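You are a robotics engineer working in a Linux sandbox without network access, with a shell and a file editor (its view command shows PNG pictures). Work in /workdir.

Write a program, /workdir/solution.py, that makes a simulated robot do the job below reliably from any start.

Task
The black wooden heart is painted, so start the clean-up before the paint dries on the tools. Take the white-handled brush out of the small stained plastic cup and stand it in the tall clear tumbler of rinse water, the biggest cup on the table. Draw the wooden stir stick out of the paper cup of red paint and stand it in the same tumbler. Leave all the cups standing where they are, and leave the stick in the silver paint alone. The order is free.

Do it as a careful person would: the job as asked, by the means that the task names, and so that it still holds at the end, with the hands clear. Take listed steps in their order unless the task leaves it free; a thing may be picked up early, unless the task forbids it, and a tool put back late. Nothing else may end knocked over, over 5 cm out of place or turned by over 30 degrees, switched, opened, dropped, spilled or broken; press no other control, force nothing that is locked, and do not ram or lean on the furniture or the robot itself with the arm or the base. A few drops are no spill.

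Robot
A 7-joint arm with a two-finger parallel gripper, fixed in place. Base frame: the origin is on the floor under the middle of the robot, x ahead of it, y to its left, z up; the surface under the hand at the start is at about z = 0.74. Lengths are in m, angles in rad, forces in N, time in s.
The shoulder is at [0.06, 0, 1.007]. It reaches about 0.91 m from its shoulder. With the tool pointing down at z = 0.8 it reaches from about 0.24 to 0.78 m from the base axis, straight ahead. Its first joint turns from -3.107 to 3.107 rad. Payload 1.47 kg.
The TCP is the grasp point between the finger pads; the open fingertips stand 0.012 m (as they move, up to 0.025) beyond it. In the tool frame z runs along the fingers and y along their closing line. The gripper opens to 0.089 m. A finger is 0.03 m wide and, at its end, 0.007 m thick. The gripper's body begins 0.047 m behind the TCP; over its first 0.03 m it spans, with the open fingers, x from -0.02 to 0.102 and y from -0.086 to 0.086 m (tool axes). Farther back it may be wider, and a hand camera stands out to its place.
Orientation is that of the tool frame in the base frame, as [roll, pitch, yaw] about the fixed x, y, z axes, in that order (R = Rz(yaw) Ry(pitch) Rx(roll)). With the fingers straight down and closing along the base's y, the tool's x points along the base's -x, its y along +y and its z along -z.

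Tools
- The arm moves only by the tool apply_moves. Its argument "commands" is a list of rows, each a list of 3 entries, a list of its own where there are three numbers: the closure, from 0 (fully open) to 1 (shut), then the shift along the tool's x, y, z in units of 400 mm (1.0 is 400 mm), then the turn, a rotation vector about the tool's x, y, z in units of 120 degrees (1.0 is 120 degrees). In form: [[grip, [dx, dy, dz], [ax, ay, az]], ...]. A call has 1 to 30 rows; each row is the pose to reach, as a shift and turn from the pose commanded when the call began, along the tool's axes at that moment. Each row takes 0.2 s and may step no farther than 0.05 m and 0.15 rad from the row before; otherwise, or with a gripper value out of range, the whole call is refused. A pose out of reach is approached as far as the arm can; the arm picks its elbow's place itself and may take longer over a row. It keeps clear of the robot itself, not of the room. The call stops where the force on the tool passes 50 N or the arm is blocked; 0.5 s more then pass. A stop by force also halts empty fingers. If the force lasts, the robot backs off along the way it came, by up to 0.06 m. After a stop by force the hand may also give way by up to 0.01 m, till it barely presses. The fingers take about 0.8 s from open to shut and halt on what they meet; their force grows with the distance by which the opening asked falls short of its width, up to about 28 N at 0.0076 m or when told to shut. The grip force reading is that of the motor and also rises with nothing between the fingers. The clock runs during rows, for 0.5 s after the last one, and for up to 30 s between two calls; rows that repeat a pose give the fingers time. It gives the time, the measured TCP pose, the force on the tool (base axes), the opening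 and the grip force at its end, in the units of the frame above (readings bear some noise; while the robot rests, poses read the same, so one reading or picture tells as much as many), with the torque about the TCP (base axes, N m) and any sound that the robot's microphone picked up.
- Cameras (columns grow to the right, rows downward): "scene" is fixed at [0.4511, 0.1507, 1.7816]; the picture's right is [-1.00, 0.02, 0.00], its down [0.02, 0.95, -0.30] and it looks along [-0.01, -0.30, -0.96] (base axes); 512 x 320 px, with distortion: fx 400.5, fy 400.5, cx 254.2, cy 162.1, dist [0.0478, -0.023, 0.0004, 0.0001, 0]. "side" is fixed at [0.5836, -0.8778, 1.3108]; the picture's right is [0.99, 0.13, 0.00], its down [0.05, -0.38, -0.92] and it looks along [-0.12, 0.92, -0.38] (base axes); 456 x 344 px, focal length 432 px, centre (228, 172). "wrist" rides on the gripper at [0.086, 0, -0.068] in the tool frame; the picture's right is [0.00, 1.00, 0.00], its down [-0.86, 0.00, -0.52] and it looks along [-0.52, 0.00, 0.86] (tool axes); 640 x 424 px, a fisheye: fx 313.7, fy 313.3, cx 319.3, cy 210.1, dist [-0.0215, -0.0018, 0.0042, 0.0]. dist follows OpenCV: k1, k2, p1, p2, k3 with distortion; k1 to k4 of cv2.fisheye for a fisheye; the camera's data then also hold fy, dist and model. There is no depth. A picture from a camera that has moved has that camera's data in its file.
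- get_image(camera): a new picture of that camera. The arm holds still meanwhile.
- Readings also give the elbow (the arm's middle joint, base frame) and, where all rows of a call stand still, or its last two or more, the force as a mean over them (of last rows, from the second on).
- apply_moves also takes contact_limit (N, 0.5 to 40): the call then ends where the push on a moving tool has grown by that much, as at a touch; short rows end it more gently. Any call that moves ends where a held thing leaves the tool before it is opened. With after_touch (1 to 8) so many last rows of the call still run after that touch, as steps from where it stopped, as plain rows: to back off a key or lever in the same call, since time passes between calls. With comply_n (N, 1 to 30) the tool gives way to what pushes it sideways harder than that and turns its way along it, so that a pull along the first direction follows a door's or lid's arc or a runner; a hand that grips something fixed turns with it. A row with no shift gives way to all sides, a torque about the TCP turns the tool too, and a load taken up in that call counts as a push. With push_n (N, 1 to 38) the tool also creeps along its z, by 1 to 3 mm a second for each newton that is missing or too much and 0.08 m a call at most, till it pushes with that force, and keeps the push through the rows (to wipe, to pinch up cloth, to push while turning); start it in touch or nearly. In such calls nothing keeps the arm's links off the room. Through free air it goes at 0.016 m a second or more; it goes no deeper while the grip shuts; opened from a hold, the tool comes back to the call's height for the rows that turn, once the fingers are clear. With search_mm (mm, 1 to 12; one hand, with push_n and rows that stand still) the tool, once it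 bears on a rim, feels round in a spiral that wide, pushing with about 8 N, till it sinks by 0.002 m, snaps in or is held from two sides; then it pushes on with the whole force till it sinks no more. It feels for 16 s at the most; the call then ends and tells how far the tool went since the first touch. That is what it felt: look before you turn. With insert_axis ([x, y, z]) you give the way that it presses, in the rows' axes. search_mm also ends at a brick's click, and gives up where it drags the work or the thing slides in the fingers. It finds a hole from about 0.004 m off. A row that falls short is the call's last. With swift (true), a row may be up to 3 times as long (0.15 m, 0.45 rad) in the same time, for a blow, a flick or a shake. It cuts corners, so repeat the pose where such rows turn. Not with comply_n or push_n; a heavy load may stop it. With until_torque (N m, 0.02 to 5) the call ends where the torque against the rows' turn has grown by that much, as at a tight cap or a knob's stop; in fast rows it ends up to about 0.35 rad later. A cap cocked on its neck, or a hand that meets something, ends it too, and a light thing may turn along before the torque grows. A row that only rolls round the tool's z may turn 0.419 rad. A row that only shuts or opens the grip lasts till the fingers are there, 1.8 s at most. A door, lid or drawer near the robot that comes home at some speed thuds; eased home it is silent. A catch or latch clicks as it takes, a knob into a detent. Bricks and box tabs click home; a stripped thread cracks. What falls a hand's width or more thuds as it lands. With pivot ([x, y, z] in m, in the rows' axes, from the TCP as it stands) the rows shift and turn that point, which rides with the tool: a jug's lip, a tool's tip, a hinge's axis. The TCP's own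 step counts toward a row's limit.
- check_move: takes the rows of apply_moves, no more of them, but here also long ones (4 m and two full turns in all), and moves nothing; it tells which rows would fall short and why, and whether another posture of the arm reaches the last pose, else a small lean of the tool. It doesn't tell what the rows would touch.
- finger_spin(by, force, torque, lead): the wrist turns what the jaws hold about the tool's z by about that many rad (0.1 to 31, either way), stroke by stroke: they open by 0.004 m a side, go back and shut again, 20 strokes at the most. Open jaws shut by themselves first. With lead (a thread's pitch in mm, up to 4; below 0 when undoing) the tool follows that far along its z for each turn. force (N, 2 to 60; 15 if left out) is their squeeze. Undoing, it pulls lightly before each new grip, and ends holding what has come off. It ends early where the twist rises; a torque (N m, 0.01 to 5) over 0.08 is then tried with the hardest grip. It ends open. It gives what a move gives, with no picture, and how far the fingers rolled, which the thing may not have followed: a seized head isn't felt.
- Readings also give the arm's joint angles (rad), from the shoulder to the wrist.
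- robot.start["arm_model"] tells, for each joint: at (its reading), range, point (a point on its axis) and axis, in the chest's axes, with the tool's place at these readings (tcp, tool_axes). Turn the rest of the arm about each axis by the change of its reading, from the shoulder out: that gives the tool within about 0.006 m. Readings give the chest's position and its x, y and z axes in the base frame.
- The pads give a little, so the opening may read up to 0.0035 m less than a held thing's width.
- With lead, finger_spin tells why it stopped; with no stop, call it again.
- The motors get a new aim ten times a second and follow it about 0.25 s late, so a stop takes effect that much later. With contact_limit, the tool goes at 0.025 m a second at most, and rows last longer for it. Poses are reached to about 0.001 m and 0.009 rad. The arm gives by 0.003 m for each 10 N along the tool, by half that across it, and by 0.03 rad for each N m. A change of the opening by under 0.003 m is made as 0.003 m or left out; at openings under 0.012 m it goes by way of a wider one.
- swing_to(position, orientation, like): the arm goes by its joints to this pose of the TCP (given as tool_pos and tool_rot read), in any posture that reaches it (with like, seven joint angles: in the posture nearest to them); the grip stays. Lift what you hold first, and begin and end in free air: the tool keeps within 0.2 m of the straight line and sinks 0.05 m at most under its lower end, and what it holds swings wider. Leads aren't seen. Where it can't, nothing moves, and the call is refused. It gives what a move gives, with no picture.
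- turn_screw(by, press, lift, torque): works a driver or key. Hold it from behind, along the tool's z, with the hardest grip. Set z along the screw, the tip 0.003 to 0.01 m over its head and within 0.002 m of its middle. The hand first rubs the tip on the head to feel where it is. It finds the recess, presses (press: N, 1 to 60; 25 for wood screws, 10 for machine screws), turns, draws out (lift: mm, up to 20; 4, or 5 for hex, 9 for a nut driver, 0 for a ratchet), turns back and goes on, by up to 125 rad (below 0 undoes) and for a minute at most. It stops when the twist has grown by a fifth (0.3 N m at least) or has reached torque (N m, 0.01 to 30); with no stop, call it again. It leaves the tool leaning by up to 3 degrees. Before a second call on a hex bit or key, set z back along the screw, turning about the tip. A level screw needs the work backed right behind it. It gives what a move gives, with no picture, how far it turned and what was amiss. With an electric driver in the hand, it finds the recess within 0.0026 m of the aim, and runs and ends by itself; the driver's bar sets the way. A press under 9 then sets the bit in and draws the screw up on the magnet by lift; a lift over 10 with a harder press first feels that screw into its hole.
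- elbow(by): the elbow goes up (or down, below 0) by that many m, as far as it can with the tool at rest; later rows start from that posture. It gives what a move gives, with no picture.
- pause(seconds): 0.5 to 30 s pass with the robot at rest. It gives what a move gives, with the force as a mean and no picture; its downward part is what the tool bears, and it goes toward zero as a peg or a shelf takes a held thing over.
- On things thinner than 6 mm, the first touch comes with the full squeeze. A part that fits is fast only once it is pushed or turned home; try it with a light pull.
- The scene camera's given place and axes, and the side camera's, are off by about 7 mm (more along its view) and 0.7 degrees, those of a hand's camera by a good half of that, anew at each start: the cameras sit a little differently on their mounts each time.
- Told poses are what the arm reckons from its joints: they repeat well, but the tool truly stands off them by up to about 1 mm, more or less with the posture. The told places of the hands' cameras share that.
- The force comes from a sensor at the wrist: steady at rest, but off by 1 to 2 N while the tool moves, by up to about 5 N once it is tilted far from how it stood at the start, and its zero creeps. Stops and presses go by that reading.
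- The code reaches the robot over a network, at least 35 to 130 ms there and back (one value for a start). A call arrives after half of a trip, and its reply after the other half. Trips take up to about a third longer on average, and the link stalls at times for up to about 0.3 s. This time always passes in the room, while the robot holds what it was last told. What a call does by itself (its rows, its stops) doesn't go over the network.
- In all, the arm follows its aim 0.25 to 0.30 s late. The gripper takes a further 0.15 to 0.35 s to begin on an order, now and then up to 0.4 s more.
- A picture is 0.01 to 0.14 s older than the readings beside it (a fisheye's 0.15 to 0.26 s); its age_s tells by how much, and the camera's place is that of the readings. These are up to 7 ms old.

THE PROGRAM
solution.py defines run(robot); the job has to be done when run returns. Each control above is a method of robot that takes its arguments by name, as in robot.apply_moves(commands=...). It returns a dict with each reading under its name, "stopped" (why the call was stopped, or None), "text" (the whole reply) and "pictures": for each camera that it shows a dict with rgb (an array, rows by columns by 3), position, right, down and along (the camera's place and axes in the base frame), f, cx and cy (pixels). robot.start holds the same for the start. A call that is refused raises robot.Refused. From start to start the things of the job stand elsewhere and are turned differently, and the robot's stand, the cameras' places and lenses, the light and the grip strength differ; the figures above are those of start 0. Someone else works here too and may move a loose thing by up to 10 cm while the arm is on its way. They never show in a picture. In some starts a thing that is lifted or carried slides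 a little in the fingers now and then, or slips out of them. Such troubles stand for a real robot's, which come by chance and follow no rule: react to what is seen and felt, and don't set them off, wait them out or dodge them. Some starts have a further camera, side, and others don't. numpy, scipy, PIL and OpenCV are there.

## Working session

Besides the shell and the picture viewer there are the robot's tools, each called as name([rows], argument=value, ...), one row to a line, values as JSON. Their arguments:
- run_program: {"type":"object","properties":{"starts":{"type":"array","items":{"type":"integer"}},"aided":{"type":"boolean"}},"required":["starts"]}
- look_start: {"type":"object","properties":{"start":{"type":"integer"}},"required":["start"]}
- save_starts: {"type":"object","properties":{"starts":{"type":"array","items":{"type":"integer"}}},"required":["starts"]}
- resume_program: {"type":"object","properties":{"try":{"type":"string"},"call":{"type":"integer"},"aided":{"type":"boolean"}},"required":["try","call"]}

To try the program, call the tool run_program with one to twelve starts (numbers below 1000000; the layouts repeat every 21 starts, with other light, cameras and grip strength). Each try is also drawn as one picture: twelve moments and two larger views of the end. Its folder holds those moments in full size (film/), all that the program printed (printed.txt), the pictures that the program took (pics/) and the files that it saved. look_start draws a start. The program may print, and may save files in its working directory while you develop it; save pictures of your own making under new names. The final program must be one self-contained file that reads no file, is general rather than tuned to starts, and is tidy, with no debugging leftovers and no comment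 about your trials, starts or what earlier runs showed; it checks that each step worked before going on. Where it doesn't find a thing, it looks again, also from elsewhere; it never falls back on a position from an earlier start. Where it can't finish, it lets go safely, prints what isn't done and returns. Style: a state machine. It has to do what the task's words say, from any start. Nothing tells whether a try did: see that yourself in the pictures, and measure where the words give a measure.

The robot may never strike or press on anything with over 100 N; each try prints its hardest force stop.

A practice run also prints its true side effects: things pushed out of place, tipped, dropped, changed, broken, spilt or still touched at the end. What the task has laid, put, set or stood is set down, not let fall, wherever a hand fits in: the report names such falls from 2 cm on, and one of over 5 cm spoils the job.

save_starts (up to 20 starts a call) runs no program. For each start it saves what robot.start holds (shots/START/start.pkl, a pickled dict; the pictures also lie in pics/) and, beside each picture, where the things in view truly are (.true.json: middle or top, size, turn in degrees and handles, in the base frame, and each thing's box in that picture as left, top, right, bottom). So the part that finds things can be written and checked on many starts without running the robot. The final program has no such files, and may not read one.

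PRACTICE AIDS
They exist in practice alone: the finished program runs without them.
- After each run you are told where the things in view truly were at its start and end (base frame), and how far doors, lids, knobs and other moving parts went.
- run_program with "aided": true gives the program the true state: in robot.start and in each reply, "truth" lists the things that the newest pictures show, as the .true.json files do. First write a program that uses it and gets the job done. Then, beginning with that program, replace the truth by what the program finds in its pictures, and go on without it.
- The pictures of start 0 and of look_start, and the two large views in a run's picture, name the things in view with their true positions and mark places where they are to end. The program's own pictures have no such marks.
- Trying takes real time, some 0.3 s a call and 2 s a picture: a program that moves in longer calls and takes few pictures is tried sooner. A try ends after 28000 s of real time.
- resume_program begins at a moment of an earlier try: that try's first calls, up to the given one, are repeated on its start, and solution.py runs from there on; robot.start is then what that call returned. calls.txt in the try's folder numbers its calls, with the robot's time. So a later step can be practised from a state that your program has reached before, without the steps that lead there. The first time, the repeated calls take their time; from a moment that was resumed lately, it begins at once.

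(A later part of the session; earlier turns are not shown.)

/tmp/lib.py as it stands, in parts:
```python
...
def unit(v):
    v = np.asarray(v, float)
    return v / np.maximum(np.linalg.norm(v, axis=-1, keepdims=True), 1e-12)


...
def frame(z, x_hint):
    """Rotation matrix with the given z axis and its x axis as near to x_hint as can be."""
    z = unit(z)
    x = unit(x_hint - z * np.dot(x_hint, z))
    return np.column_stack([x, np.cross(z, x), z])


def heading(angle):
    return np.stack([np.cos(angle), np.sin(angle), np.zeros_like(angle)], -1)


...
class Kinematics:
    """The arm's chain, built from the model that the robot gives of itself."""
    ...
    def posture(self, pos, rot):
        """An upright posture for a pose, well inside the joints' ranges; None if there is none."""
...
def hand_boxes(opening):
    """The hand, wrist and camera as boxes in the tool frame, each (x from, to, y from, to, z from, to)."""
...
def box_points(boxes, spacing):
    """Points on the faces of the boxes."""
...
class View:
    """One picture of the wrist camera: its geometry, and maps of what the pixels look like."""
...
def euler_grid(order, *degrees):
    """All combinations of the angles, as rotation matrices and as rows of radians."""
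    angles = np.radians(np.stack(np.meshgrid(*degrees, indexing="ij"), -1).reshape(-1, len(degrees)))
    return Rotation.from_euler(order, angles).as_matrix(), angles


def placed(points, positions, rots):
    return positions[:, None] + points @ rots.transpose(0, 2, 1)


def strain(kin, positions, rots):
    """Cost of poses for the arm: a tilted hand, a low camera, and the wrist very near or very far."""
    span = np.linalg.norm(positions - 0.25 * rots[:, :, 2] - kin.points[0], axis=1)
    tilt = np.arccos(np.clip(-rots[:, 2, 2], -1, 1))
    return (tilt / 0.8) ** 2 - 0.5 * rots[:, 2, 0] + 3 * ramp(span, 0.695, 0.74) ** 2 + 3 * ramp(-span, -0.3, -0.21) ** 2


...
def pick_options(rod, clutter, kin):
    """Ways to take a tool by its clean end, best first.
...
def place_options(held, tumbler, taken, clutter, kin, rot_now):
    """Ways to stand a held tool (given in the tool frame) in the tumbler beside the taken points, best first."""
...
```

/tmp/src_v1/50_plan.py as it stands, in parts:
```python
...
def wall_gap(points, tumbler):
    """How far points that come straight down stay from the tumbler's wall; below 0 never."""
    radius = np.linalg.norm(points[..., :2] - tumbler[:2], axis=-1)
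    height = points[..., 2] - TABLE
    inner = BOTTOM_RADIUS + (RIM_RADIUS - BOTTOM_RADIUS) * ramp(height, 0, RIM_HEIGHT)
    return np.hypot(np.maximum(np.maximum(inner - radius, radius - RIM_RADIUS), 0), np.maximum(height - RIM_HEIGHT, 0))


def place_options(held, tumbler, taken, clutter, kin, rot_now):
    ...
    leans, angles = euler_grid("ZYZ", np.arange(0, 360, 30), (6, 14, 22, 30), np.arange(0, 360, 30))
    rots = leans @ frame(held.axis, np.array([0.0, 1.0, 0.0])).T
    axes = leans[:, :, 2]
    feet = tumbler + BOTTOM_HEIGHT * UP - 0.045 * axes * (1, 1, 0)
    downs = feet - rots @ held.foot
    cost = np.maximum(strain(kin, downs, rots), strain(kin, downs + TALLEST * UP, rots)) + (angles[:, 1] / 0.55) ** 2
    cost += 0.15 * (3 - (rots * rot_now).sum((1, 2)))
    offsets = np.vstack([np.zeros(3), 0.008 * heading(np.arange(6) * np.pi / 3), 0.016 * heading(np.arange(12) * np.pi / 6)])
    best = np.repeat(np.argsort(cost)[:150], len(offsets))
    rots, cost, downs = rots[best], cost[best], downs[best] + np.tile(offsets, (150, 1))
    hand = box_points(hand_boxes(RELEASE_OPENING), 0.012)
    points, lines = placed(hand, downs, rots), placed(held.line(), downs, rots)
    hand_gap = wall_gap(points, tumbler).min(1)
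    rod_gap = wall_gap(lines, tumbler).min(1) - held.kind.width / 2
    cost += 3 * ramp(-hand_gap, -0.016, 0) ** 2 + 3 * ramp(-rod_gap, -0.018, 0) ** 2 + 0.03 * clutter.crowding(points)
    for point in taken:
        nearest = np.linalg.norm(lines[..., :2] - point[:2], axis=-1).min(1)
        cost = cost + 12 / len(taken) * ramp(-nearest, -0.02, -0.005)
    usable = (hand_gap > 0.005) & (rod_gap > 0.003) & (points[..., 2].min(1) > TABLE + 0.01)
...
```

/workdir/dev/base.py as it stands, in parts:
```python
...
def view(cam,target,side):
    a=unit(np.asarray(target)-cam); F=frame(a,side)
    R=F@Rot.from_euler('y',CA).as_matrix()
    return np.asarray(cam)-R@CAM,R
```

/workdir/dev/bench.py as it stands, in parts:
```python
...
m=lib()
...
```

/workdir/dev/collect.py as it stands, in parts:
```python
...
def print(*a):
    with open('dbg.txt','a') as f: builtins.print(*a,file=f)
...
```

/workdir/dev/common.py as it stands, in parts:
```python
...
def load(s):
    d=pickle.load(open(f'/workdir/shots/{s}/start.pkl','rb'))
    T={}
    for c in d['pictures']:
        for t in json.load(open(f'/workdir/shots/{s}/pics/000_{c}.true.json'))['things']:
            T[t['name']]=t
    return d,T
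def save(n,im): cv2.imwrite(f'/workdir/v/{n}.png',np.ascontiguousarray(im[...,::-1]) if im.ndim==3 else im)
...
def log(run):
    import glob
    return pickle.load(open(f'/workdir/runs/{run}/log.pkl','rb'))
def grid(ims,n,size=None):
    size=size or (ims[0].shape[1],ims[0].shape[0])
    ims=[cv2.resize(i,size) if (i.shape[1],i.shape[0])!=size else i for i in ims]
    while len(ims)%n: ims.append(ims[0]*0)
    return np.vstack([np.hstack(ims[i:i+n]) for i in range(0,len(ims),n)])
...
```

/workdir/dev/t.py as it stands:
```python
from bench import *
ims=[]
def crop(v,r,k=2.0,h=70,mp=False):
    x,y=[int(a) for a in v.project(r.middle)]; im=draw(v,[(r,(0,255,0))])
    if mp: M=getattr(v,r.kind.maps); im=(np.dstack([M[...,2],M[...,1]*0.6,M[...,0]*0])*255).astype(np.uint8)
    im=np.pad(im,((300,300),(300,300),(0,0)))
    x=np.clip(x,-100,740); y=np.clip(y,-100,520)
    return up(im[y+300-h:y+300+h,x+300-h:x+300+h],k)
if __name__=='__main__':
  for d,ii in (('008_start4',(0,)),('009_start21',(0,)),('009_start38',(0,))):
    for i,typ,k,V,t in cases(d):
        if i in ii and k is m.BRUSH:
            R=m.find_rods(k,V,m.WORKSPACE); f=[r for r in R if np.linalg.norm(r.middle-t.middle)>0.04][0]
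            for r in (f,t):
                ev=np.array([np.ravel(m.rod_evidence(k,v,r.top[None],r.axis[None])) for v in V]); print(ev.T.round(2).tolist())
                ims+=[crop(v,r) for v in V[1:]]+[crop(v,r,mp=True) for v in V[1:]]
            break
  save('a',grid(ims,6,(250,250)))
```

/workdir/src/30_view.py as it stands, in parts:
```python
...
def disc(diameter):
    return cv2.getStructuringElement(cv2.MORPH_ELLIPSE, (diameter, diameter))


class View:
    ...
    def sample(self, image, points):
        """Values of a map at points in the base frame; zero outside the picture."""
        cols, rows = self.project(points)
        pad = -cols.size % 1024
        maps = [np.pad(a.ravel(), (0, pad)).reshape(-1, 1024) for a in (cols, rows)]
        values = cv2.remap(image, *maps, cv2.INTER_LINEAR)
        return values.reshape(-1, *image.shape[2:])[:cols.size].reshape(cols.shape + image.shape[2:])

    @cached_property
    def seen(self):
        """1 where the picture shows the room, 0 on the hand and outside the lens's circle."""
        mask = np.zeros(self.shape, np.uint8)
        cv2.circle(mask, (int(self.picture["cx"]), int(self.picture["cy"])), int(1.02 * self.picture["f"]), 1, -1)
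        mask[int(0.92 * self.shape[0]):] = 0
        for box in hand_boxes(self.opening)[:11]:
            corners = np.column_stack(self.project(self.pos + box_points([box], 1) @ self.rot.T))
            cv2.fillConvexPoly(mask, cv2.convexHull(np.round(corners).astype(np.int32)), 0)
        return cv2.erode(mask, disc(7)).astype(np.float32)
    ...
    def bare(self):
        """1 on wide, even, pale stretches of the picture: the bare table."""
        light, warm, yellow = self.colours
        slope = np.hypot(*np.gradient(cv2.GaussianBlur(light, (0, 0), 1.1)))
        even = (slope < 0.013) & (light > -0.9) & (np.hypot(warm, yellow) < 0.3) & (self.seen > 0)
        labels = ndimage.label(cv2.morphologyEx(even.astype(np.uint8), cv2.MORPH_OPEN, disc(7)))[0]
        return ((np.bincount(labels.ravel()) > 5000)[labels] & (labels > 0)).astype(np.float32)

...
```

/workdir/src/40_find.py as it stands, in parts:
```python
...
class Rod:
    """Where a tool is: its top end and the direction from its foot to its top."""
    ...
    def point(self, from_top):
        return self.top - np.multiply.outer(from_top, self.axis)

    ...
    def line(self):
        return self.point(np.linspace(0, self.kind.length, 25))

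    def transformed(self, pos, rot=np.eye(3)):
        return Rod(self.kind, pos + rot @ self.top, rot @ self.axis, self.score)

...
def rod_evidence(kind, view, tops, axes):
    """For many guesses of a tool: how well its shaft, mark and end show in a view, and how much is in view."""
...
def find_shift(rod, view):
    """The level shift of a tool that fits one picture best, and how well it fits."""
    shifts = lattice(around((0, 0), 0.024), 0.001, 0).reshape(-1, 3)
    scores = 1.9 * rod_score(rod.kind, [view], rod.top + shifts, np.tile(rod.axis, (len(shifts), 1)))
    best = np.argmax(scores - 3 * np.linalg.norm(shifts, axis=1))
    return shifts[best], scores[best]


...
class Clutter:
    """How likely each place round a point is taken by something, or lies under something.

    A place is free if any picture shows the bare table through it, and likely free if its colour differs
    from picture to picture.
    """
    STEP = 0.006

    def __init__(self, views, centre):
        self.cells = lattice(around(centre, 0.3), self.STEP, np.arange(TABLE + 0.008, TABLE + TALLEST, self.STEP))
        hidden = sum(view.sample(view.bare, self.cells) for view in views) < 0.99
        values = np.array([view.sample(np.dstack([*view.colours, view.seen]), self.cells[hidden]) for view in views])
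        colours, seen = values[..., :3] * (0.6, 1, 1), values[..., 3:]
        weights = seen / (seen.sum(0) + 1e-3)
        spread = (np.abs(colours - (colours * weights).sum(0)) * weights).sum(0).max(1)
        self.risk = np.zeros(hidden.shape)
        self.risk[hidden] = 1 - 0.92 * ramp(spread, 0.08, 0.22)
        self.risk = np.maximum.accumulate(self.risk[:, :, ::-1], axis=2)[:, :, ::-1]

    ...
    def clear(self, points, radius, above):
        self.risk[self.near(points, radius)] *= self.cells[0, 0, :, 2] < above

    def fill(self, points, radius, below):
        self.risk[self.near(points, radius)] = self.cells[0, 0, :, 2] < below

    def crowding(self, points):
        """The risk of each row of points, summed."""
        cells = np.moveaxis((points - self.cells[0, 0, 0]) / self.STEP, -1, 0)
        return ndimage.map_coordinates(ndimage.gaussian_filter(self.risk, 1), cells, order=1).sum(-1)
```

View /workdir/runs/010_start40/film.png

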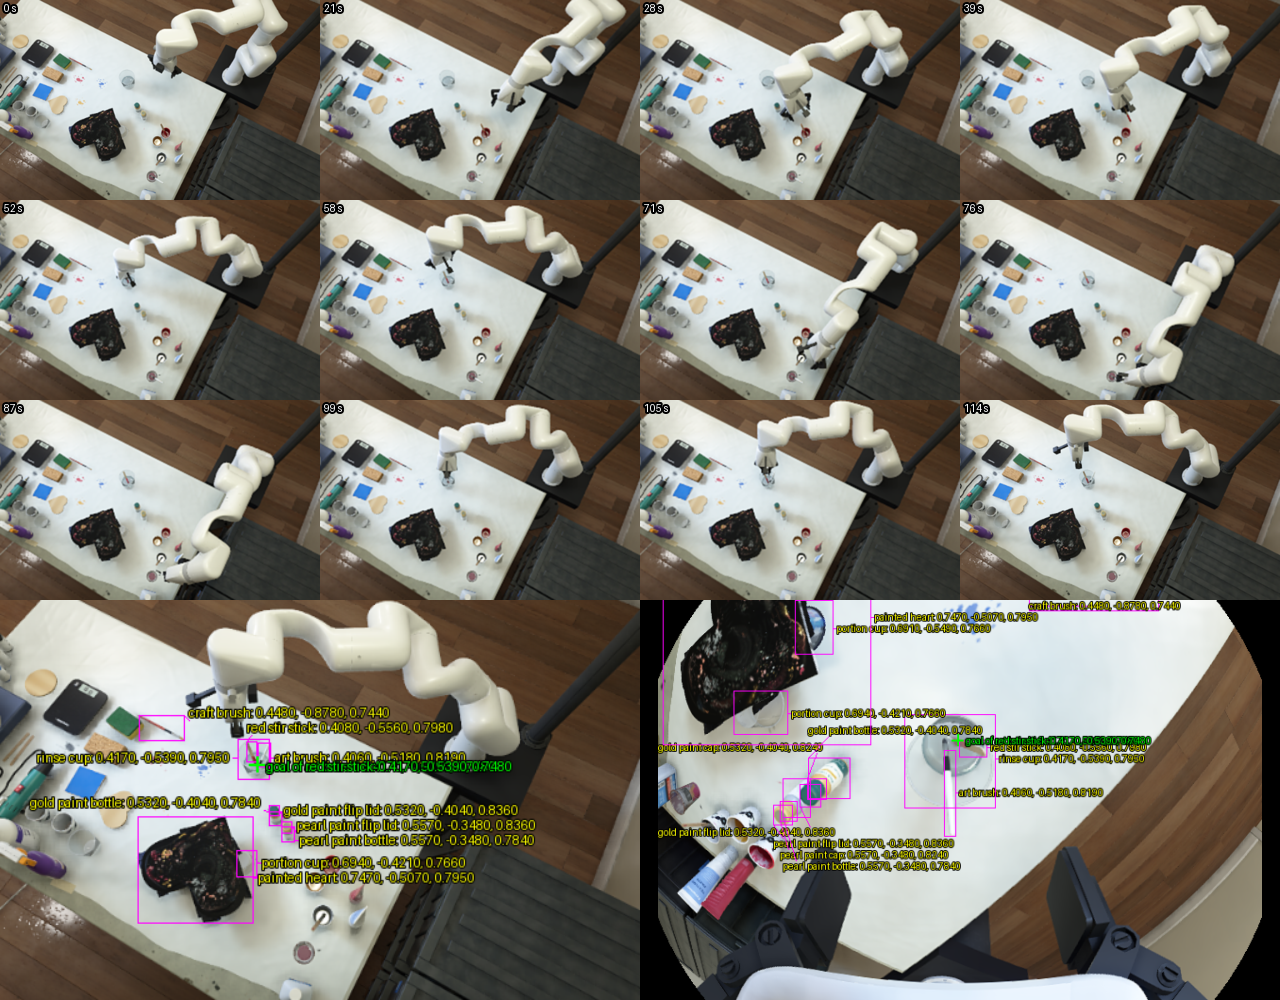

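```bash
cd /workdir/dev && cat > t2.py <<'E'
from t import *
ims=[]
for d in ('010_start41','010_start4','010_start17','010_start40','010_start43','010_start45'):
    L=log(d)
    for l in L:
        if l['tag']=='approach' and l['kind']=='brush':
            v=m.View(l,*l['tool'],l['grip'],l['shift']); r=m.Rod(m.BRUSH,*l['rod']); sh,sc=m.find_shift(r,v)
            r2=r.transformed(sh)
            print(d,sh,round(sc,2),np.ravel(m.rod_evidence(m.BRUSH,v,r2.top[None],r2.axis[None])).round(2),'angle',np.degrees(np.arccos(m.unit(v.eye-r.top)@r.axis)).round())
            ims.append(crop(v,r,1.3,110))
save('a',grid(ims,5))
E
python3 t2.py
```

```text
010_start41 [ 0.    -0.001  0.   ] 0.18 [0.58 0.22 0.14 1.  ] angle 26.0
010_start41 [0.005 0.01  0.   ] 0.21 [0.46 0.35 0.   1.  ] angle 26.0
010_start41 [0.004 0.012 0.   ] 0.19 [0.42 0.36 0.   1.  ] angle 26.0
010_start41 [-0.002  0.     0.   ] 0.19 [0.7  0.15 0.   1.  ] angle 26.0
010_start41 [ 0.001 -0.003  0.   ] 0.23 [0.67 0.27 0.28 1.  ] angle 26.0
010_start41 [0.004 0.    0.   ] 0.17 [0.63 0.2  0.33 1.  ] angle 26.0
010_start41 [0. 0. 0.] 0.83 [0.83 1.   0.   1.  ] angle 69.0
010_start4 [ 0.002 -0.001  0.   ] 0.33 [0.59 0.57 0.29 1.  ] angle 31.0
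010_start17 [0.003 0.001 0.   ] 0.27 [0.47 0.54 0.08 1.  ] angle 28.0
010_start40 [ 0.001 -0.004  0.   ] 0.3 [0.56 0.51 0.17 1.  ] angle 29.0
010_start43 [ 0.001 -0.001  0.   ] 0.36 [0.61 0.56 0.17 1.  ] angle 30.0
010_start45 [ 0.001 -0.003  0.   ] 0.35 [0.57 0.59 0.1  1.  ] angle 28.0
```

View /workdir/v/a.png

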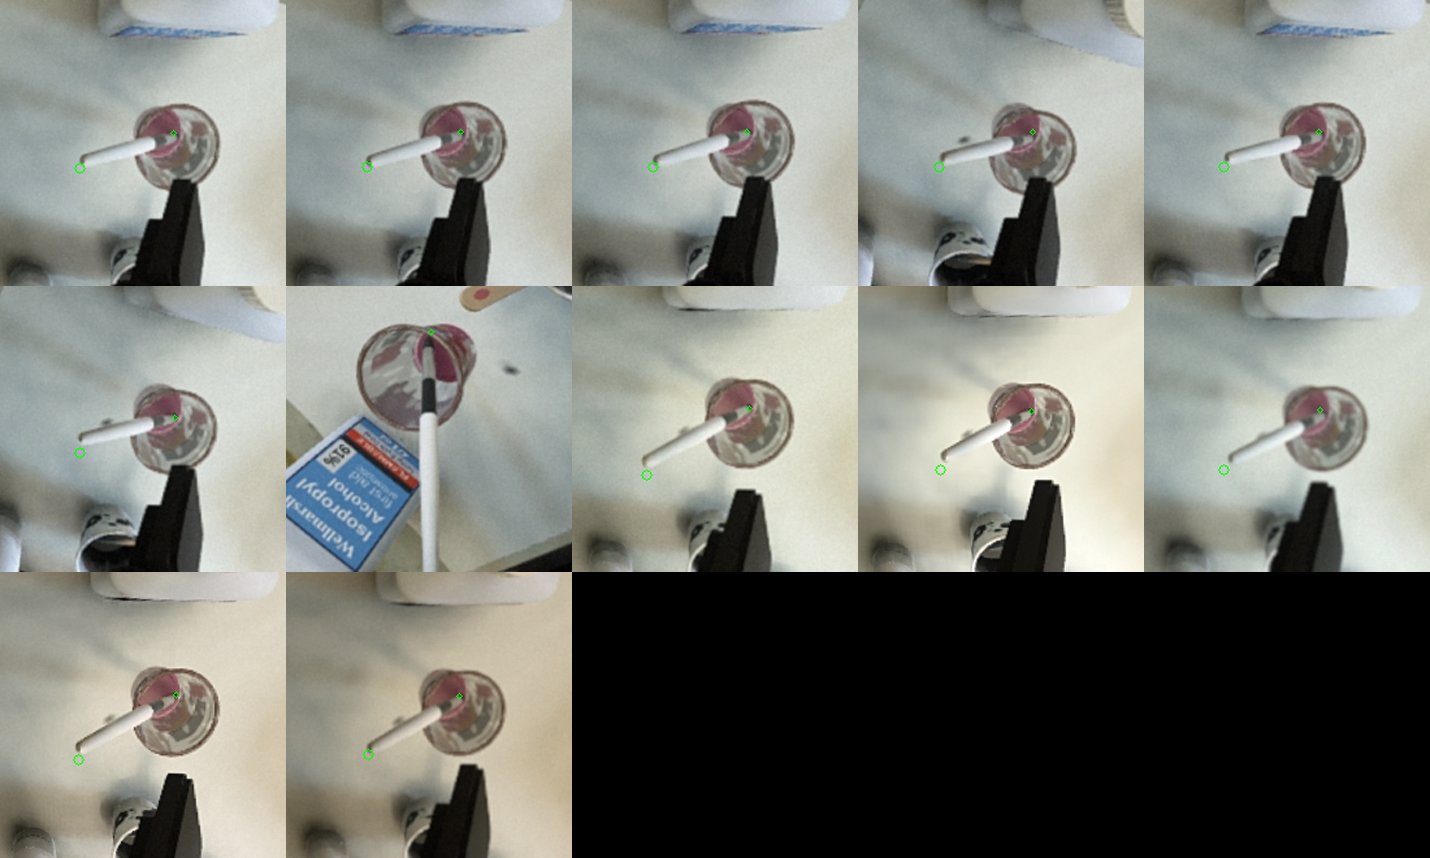

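```bash
cd /workdir/dev && grep -n "#2[0-9] " ../runs/010_start41/dbg.txt | head -8; cat > t3.py <<'E'
from bench import *
d,T=load(20); kin=m.Kinematics(d)
L=log('010_start41'); l=[l for l in L if l['tag']=='approach'][0]
V=[m.View(x,*x['tool'],x['grip'],l['shift']) for x in L[:6]]
rod=m.Rod(m.STICK,*l['rod']); rot=l['tool'][1]; pos=rod.point(m.GRIP_DEPTH)
held=rod.transformed(-rot.T@pos,rot.T); tb=l['tumbler']
c=m.Clutter(V,tb); c.clear([tb],m.RIM_RADIUS+0.03,m.TABLE)
old=m.reachable
def r(kin,P,rot):
    q=kin.posture(P[0],rot); print(P[0].round(2),P[-1].round(2),rot[:,2].round(2),rot[:,0].round(2),None if q is None else q.round(1),[kin.posture(p,rot) is not None for p in P]); return old(kin,P,rot)
m.reachable=r
print(len(list(m.place_options(held,tb,[],c,kin,rot))))
E
python3 t3.py | awk 'NR<25 || NR%12==0'
```

```text
26:    #20 apply 36.9 [0.5658, -0.1254, 0.825] [-0.2, 0.4, -0.0, 2.0, -0.1, 0.8, 1.9] 0.0095 [-0.1, -0.1, 0.3]  
28:    #21 apply 39.1 [0.5573, -0.1442, 0.8981] [-0.2, 0.2, -0.1, 1.9, -0.1, 1.0, 1.8] 0.0095 [-0.1, -0.1, 0.0]  
29:    #22 apply 40.8 [0.5266, -0.1381, 1.0324] [-0.2, 0.0, -0.1, 1.8, -0.1, 1.3, 1.8] 0.0095 [-0.4, -0.3, -0.1]  
32:    #23 swing 42.8 [0.5278, -0.1378, 1.0321] [-0.2, 0.0, -0.1, 1.8, -0.1, 1.3, 1.8] 0.0095 [0.0, -0.1, -0.5]  
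33:    #24 apply 44.9 [0.5571, -0.1443, 0.898] [-0.2, 0.2, -0.1, 2.0, -0.1, 1.0, 1.8] 0.0095 [-0.3, 0.1, 0.0]  
34:    #25 apply 50.7 [0.5648, -0.1251, 0.8248] [-0.2, 0.4, -0.0, 2.0, -0.1, 0.8, 1.9] 0.0095 [0.0, 0.2, -0.1]  
35:    #26 apply 52.1 [0.5648, -0.1252, 0.8246] [-0.2, 0.4, -0.0, 2.0, -0.1, 0.8, 1.9] 0.0361 [-0.3, -0.4, 0.0]  
36:    #27 apply 53.4 [0.5668, -0.1205, 0.8749] [-0.2, 0.3, -0.0, 1.9, -0.1, 0.9, 1.9] 0.0361 [-0.2, -0.2, 0.0]  
0
```

```bash
cd /workdir && python3 - <<'E'
p='src/50_plan.py'; s=open(p).read()
s=s.replace('''    best = np.repeat(np.argsort(cost)[:150], len(offsets))
    rots, cost, downs = rots[best], cost[best], downs[best] + np.tile(offsets, (150, 1))
''','''    downs = (downs[:, None] + offsets).reshape(-1, 3)
    rots, cost = rots.repeat(len(offsets), 0), cost.repeat(len(offsets))
''')
open(p,'w').write(s)
E
cd dev; cat >> t3.py <<'E'
m.reachable=old
t0=time.time()
for k,p in enumerate(m.place_options(held,tb,[],c,kin,rot)):
    pts=p.down+m.box_points(m.hand_boxes(m.RELEASE_OPENING),0.006)@p.rot.T; ln=p.down+held.line()@p.rot.T
    if k<10: print('z',p.rot[:,2].round(2),'x',p.rot[:,0].round(2),'axis',(p.rot@held.axis).round(2),'gaps',m.wall_gap(pts,tb).min().round(4),m.wall_gap(ln,tb).min().round(4),time.time()-t0)
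print(k)
E
python3 t3.py | tail -32
```

```text
0Traceback (most recent call last):
  File "/workdir/dev/t3.py", line 18, in <module>
    print(k)
          ^
NameError: name 'k' is not defined
```

```bash
cd /workdir/dev && cat > t3.py <<'E'
from bench import *
d,T=load(20); kin=m.Kinematics(d)
L=log('010_start41'); l=[l for l in L if l['tag']=='approach'][0]
V=[m.View(x,*x['tool'],x['grip'],l['shift']) for x in L[:6]]
rod=m.Rod(m.STICK,*l['rod']); rot=l['tool'][1]; pos=rod.point(m.GRIP_DEPTH); tb=l['tumbler']
held=rod.transformed(-rot.T@pos,rot.T); print(held)
leans, angles = m.euler_grid("ZYZ", np.arange(0, 360, 30), (6, 14, 22, 30,36), np.arange(0, 360, 30))
rots = leans @ m.frame(held.axis, np.array([0.0, 1.0, 0.0])).T
axes = leans[:, :, 2]
feet = tb + m.BOTTOM_HEIGHT * m.UP - 0.045 * axes * (1, 1, 0)
downs = feet - rots @ held.foot
offsets = np.vstack([np.zeros(3), 0.008 * m.heading(np.arange(6) * np.pi / 3), 0.016 * m.heading(np.arange(12) * np.pi / 6)])
downs = (downs[:, None] + offsets).reshape(-1, 3); rots=rots.repeat(19,0); angles=angles.repeat(19,0)
hand = m.box_points(m.hand_boxes(m.RELEASE_OPENING), 0.012)
P,Ln=m.placed(hand,downs,rots),m.placed(held.line(),downs,rots)
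G=m.wall_gap(P,tb); hg=G.min(1); rg=m.wall_gap(Ln,tb).min(1)-0.005
for a in np.unique(angles[:,1]):
    I=np.flatnonzero((angles[:,1]==a)&(rg>0.003)); k=I[hg[I].argmax()]
    print(np.degrees(a),hg[k].round(4),rg[k].round(4),'z',rots[k][:,2].round(2),'tcp',(downs[k]-tb).round(3),'nearest',hand[G[k].argmin()])
E
python3 t3.py; grep -h "pick z\|place z" ../runs/010_*/dbg.txt | sed 's/  */ /g' | uniq
```

```text
Rod(kind=Kind(name='stir stick', length=0.114, width=0.01, shaft=0.059, mark=(0.064, 0.09), maps='stick_maps', shaded=0.0, flat=True), top=array([ 0.0077,  0.    , -0.0092]), axis=array([ 0.6414,  0.0033, -0.7672]), score=0.0)
6.000000000000001 0.0037 0.0237 z [ 0.28  0.48 -0.83] tcp [0.003 0.005 0.105] nearest [-0.018 -0.035 -0.015]
14.0 0.004 0.0095 z [ 0.22  0.38 -0.9 ] tcp [0.003 0.005 0.103] nearest [-0.018 -0.035 -0.015]
22.0 0.0006 0.0035 z [-0.15  0.27 -0.95] tcp [-0.007  0.012  0.099] nearest [0.015 0.018 0.025]
 pick z [ 0.1937 0.4129 -0.8899] x [0.3779 0.8057 0.4561] slant 10.0
 place z [ 0.2385 -0.1431 -0.9605] x [-0.8323 0.4795 -0.2781] axis [-0.0905 0.0523 0.9945] foot [ 0.0081 -0.0093 0.004 ]
 pick z [ 0.327 -0.3755 -0.8672] x [0.911 0.3692 0.1837] slant 20.0
 place z [ 0.378 -0.2225 -0.8986] x [ 0.7789 -0.4482 0.4387] axis [-0.0905 0.0523 0.9945] foot [-0.0098 -0.0104 0.004 ]
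 pick z [ 0.169 0.3802 -0.9094] x [0.3693 0.831 0.416 ] slant 10.0
 place z [-0.2805 0.004 -0.9598] x [ 0.9599 0.0007 -0.2805] axis [ 0.1045 -0. 0.9945] foot [-0.0087 0.0069 0.004 ]
 pick z [ 0.3233 -0.3626 -0.8741] x [0.9148 0.356 0.1907] slant 20.0
 place z [-0.0849 0.3911 -0.9164] x [0.0335 0.9203 0.3897] axis [ 0.0905 -0.0523 0.9945] foot [-0.0041 -0.0136 0.004 ]
 pick z [ 0.182 0.4046 -0.8962] x [0.3677 0.8173 0.4437] slant 10.0
 place z [-0.0357 -0.0607 -0.9975] x [ 0.4987 0.8639 -0.0704] axis [-0.0523 -0.0905 0.9945] foot [0.0024 0.0041 0.004 ]
 pick z [ 0.3259 -0.3637 -0.8726] x [0.9122 0.3633 0.1892] slant 20.0
 place z [ 0.3464 0.0867 -0.9341] x [0.7954 0.5007 0.3415] axis [-0.0523 0.0905 0.9945] foot [0.0162 0.0039 0.004 ]
 pick z [-0.0358 -0.08 -0.9962] x [-0.4067 -0.9094 0.0876] slant 40.0
 pick z [-0.0358 -0.08 -0.9962] x [-0.4067 -0.9094 0.0876] slant 23.0
 pick z [-0.0358 -0.08 -0.9962] x [-0.4067 -0.9094 0.0876] slant 24.0
 pick z [-0.0358 -0.08 -0.9962] x [-0.4067 -0.9094 0.0876] slant 23.0
 pick z [ 0.3523 -0.1145 -0.9289] x [-0.6213 -0.7709 -0.1406] slant 30.0
 place z [-0.1963 0.3538 -0.9145] x [ 0.4607 -0.79 -0.4045] axis [-0.0523 0.0905 0.9945] foot [0.0064 0.0029 0.004 ]
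 pick z [ 0.1783 0.3806 -0.9074] x [0.385 0.8216 0.4203] slant 10.0
 place z [-0.0705 0.0047 -0.9975] x [ 0.9975 0.0008 -0.0705] axis [-0.1045 0. 0.9945] foot [0.0047 0. 0.004 ]
 pick z [ 0.3298 -0.3686 -0.8691] x [0.9082 0.3751 0.1856] slant 20.0
 place z [ 0.245 0.0031 -0.9695] x [ 0.9695 -0.0011 0.245 ] axis [ 0.1045 -0. 0.9945] foot [ 0.0033 -0.0139 0.004 ]
 pick z [ 0.1622 0.3266 -0.9312] x [0.4141 0.834 0.3646] slant 15.0
 place z [-0.1507 -0.0045 -0.9886] x [ 0.9886 -0.0012 -0.1507] axis [-0.1045 -0. 0.9945] foot [0.0047 0. 0.004 ]
 pick z [ 0.3199 -0.3701 -0.8722] x [0.918 0.3487 0.1887] slant 20.0
 place z [ 0.206 0.2232 -0.9528] x [0.8438 0.4525 0.2884] axis [ 0.0905 -0.0523 0.9945] foot [-0.0041 -0.0136 0.004 ]Traceback (most recent call last):
  File "/workdir/dev/t3.py", line 18, in <module>
    I=np.flatnonzero((angles[:,1]==a)&(rg>0.003)); k=I[hg[I].argmax()]
                                                       ~~~~~~~~~~~~^^
ValueError: attempt to get argmax of an empty sequence
```

```bash
cd /workdir/dev && cat > t3.py <<'E'
from bench import *
d,T=load(20); kin=m.Kinematics(d)
L=log('010_start41'); l=[l for l in L if l['tag']=='approach'][0]
V=[m.View(x,*x['tool'],x['grip'],l['shift']) for x in L[:6]]
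rod=m.Rod(m.STICK,*l['rod']); tb=l['tumbler']
c = m.Clutter(V, rod.top)
c.clear(rod.line(), 0.012 + 0.025 * rod.axis[2], min(rod.top[2] - 0.04, m.TABLE + 0.065))
c.fill([tb], m.RIM_RADIUS + 0.01, m.TABLE + m.RIM_HEIGHT + 0.01)
old=m.reachable
def r(kin,P,rot):
    q=kin.posture(P[0],rot); pts=P[2]+m.box_points(m.hand_boxes(0.036),0.012)@rot.T
    print(np.degrees(np.arccos(-rot[:,2]@rod.axis)).round(),rot[:,2].round(2),rot[:,0].round(2),None if q is None else q.round(1),old(kin,P,rot),c.crowding(pts).round(1),m.strain(kin,P[3][None],rot[None]).round(2)); return old(kin,P,rot)
m.reachable=r
list(itertools.islice(m.pick_options(rod,c,kin),8))
print(kin.low,kin.high)
E
python3 t3.py
```

```text
40.0 [-0.04 -0.08 -1.  ] [-0.41 -0.91  0.09] [-0.2  0.2 -0.   1.7 -0.1  1.3  1.8] True 5.6 [-0.03]
45.0 [-0.07 -0.16 -0.98] [-0.4  -0.9   0.17] [-0.2  0.2 -0.   1.7 -0.2  1.3  1.9] True 3.3 [-0.04]
35.0 [-0. -0. -1.] [-0.41 -0.91  0.  ] [-0.2  0.1  0.   1.7 -0.   1.3  1.7] True 9.6 [-0.]
35.0 [-0. -0. -1.] [ 0.41  0.91 -0.  ] [-0.2  0.1  0.   1.7 -0.   1.3 -1.4] True 12.6 [0.]
30.0 [ 0.04  0.08 -1.  ] [-0.41 -0.91 -0.09] [-0.3  0.1  0.   1.8  0.1  1.2  1.7] True 13.8 [0.06]
40.0 [-0.04 -0.08 -1.  ] [ 0.41  0.91 -0.09] [-0.2  0.2 -0.   1.7 -0.1  1.3 -1.3] True 10.0 [0.06]
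30.0 [ 0.04  0.08 -1.  ] [0.41 0.91 0.09] [-0.3  0.1  0.   1.8  0.1  1.2 -1.5] True 15.0 [-0.03]
50.0 [-0.11 -0.24 -0.97] [-0.39 -0.88  0.26] [-0.1  0.2 -0.   1.7 -0.3  1.4  1.9] True 3.3 [-0.02]
[-3.0543 -2.0246 -3.0543  0.52   -3.0543 -1.6581 -3.0543] [3.0543 2.0595 3.0543 3.1591 3.0543 3.1067 3.0543]
```

```bash
cd /workdir/dev && cat > t3.py <<'E'
from bench import *
ims=[]
for d in ('010_start41','010_start45'):
    L=log(d); l=[l for l in L if l['tag']=='approach'][0]
    V=[m.View(x,*x['tool'],x['grip'],l['shift']) for x in L[:6]]
    rod=m.Rod(m.STICK,*l['rod']); tb=l['tumbler']
    c = m.Clutter(V, rod.top)
    c.clear(rod.line(), 0.012 + 0.025 * rod.axis[2], min(rod.top[2] - 0.04, m.TABLE + 0.065))
    h=c.risk.sum(2)/c.risk.shape[2]
    ims.append(cv2.applyColorMap(cv2.resize((h[::-1,::-1]*255).astype(np.uint8),(424,424),interpolation=0),cv2.COLORMAP_JET)[...,::-1])
    for v in (V[0],V[4],V[5]): ims.append((v.picture['rgb']*np.dstack([1-0.4*v.bare,np.ones_like(v.bare),1-0.4*v.bare])).astype(np.uint8)[:,108:532])
save('a',grid(ims,4,(400,400)))
E
python3 t3.py
```

```text
(no output)
```

View /workdir/v/a.png

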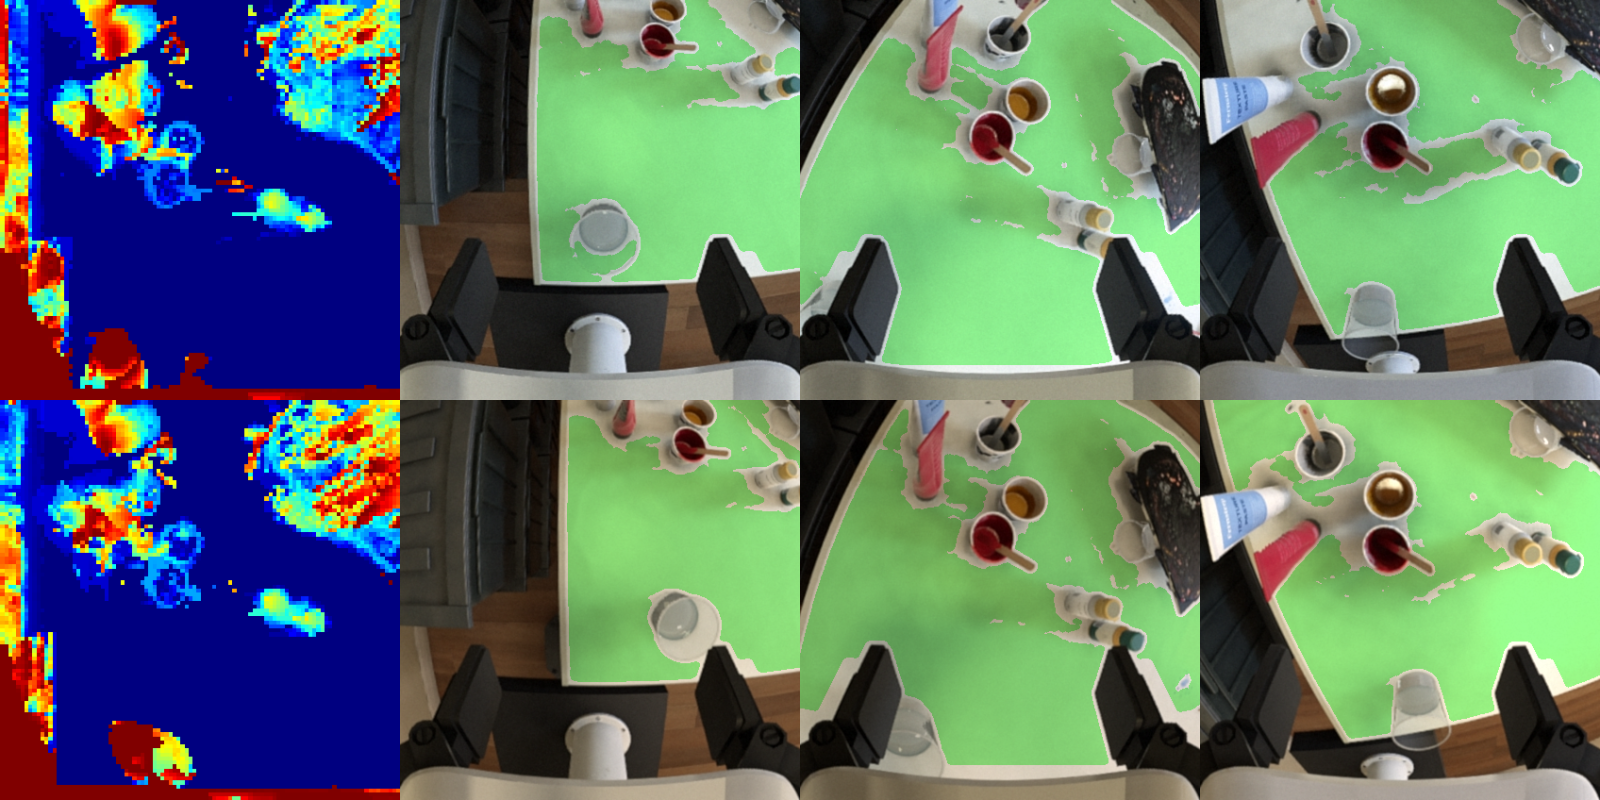

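```bash
cd /workdir && python3 - <<'E'
p='src/30_view.py'; s=open(p).read()
old=s[s.index("        even = (slope < 0.013)"):s.index("    @cached_property\n    def stick_maps")]
s=s.replace(old,'''        pale = (light > -0.9) & (np.hypot(warm, yellow) < 0.3) & (self.seen > 0)
        labels = ndimage.label(cv2.morphologyEx(np.uint8(pale & (slope < 0.013)), cv2.MORPH_OPEN, disc(7)))[0]
        wide = np.float32((np.bincount(labels.ravel()) > 5000)[labels] & (labels > 0))
        return cv2.morphologyEx(wide, cv2.MORPH_CLOSE, disc(13)) * (pale & (slope < 0.026))

''').replace("1 on wide, even, pale stretches of the picture: the bare table.","1 on wide, even, pale stretches of the picture and the shadows' edges between them: the bare table.")
open(p,'w').write(s)
p='src/40_find.py'; s=open(p).read()
s=s.replace('''        values = np.array([view.sample(np.dstack([*view.colours, view.seen]), self.cells[hidden]) for view in views])
''','''        labels = ndimage.label(hidden, np.ones((3, 3, 3)))[0]
        hidden &= np.isin(labels, labels[:, :, 0])
        values = np.array([view.sample(np.dstack([*view.colours, view.seen]), self.cells[hidden]) for view in views])
''').replace('''    A place is free if any picture shows the bare table through it, and likely free if its colour differs
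    from picture to picture.''','''    A place is free if any picture shows the bare table through it or nothing joins it to the table, and likely
    free if its colour differs from picture to picture.''')
open(p,'w').write(s)
E
cd dev; python3 t3.py; cat e.py f.py
```

```text
from f import *
import time,sys
from collections import Counter
res=Counter()
H=m.box_points(m.hand_boxes(0.036),0.006)
for run,n in [('007_start4',9),('007_start2',6)]+[('006_start%d'%s,k) for s in (2,17,4,9,11,14,16,20) for k in (4,6,10)]:
    L=log(run); s=int(run.split('t')[-1]); kin=m.Kinematics(load(s)[0])
    V=[m.View(l,*l['tool'],l['grip']) for l in L]
    sh=m.find_mount_shift(V[:4])
    V=[m.View(l,*l['tool'],l['grip'],sh) for l in L[:n]]
    for k,nm in ((m.STICK,'red stir stick'),(m.BRUSH,'art brush')):
        t=truth(L[:4],nm); u=taxis(t); rod=m.Rod(k,t['centre']+u*k.length/2,u)
        R=m.Clutter(V,rod.top); R.clear(rod.line(), 0.012 + 0.025 * rod.axis[2], min(rod.top[2] - 0.04, 0.74 + 0.065)); p=next(m.pick_options(rod,R,kin))
        hand=H@p.rot.T
        g=gaps(np.vstack([hand+x for x in (p.check,p.ready,p.grasp,p.drawn)]),L); b=sorted(g.items(),key=lambda x:x[1][0])[:2]
        res[(k.name[:5],round(p.grasp[0],2),str(p.rot[:,2].round(2)),round(p.rot[2,0],1),round(np.degrees(np.arccos(-p.rot[:,2]@u))),str([(n[:7]+n[-3:],int(v[0]*1000)) for n,v in b]))]+=1
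for k,v in sorted(res.items()): print(v,*k)
from common import *
m=lib()
def gaps(pts,L):
    out={}
    for n,r in (('red paint tube',0.024),('texture paste tube',0.028),('alcohol bottle',0.045),('pearl paint bottle',0.018),('gold paint cup',0.028),('silver paint cup',0.028),('red paint cup',0.028),('stained cup',0.026)):
        t=truth(L,n); c=np.array(t['centre']); top=t['foot_top_z'][1]+(0.012 if 'pearl' in n else 0)
        if 'tube' in n or 'alcohol' in n:
            a=np.radians(t['yaw']); d=(pts[:,:2]-c[:2])@np.array([[np.cos(a),-np.sin(a)],[np.sin(a),np.cos(a)]])
            hy=t['size'][1]/2*(np.clip((top-pts[:,2])/0.12,0.08,1) if 'tube' in n else 1)
            h=np.hypot(np.maximum(abs(d[:,0])-t['size'][0]/2,0),np.maximum(abs(d[:,1])-hy,0))
        else: h=np.maximum(np.linalg.norm(pts[:,:2]-c[:2],axis=1)-r,0)
        g=np.hypot(h,np.maximum(pts[:,2]-top,0)); out[n]=(g.min(),g.argmin())
    return out
if __name__=='__main__':
  L=log('006_start2'); kin=m.Kinematics(load(2)[0])
  for n in ('red paint tube','texture paste tube','alcohol bottle','alcohol bottle cap','stained cup'): print(n,{k:v for k,v in truth(L,n).items() if k!='box'})
  H=m.box_points(m.hand_boxes(0.036),0.006)
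  for k,nm,spins in ((m.STICK,'red stir stick',(0,)),(m.BRUSH,'art brush',np.arange(0,360,15))):
    t=truth(L[:4],nm); u=taxis(t); rod=m.Rod(k,t['centre']+u*k.length/2,u)
    for spin in spins:
      for sl in range(25,56,5):
        for fl in (0,180):
            rot=m.frame(u,m.UP)@m.euler_grid('ZYZ',spin,180+sl,fl)[0][0]; G=rod.point(0.015)
            if k is m.BRUSH and not m.reachable(kin,[G-[.05,0,0],G*[1,1,0]+[-.05,0.02,1.075]],rot): continue
            far=m.reachable(kin,[G,G*[1,1,0]+[0,0.02,1.075]],rot)
            g=gaps(H@rot.T+G,L); b=sorted(g.items(),key=lambda x:x[1][0])[:2]
            if k is m.BRUSH and rot[2,0]>0: print(k.name[:5],spin,sl,fl,'far' if far else '   ',rot[:,2].round(2),round(rot[2,0],2),[(n[:7]+n[-3:],int(v[0]*1000),(H[v[1]]*1000).astype(int).tolist()) for n,v in b])
```

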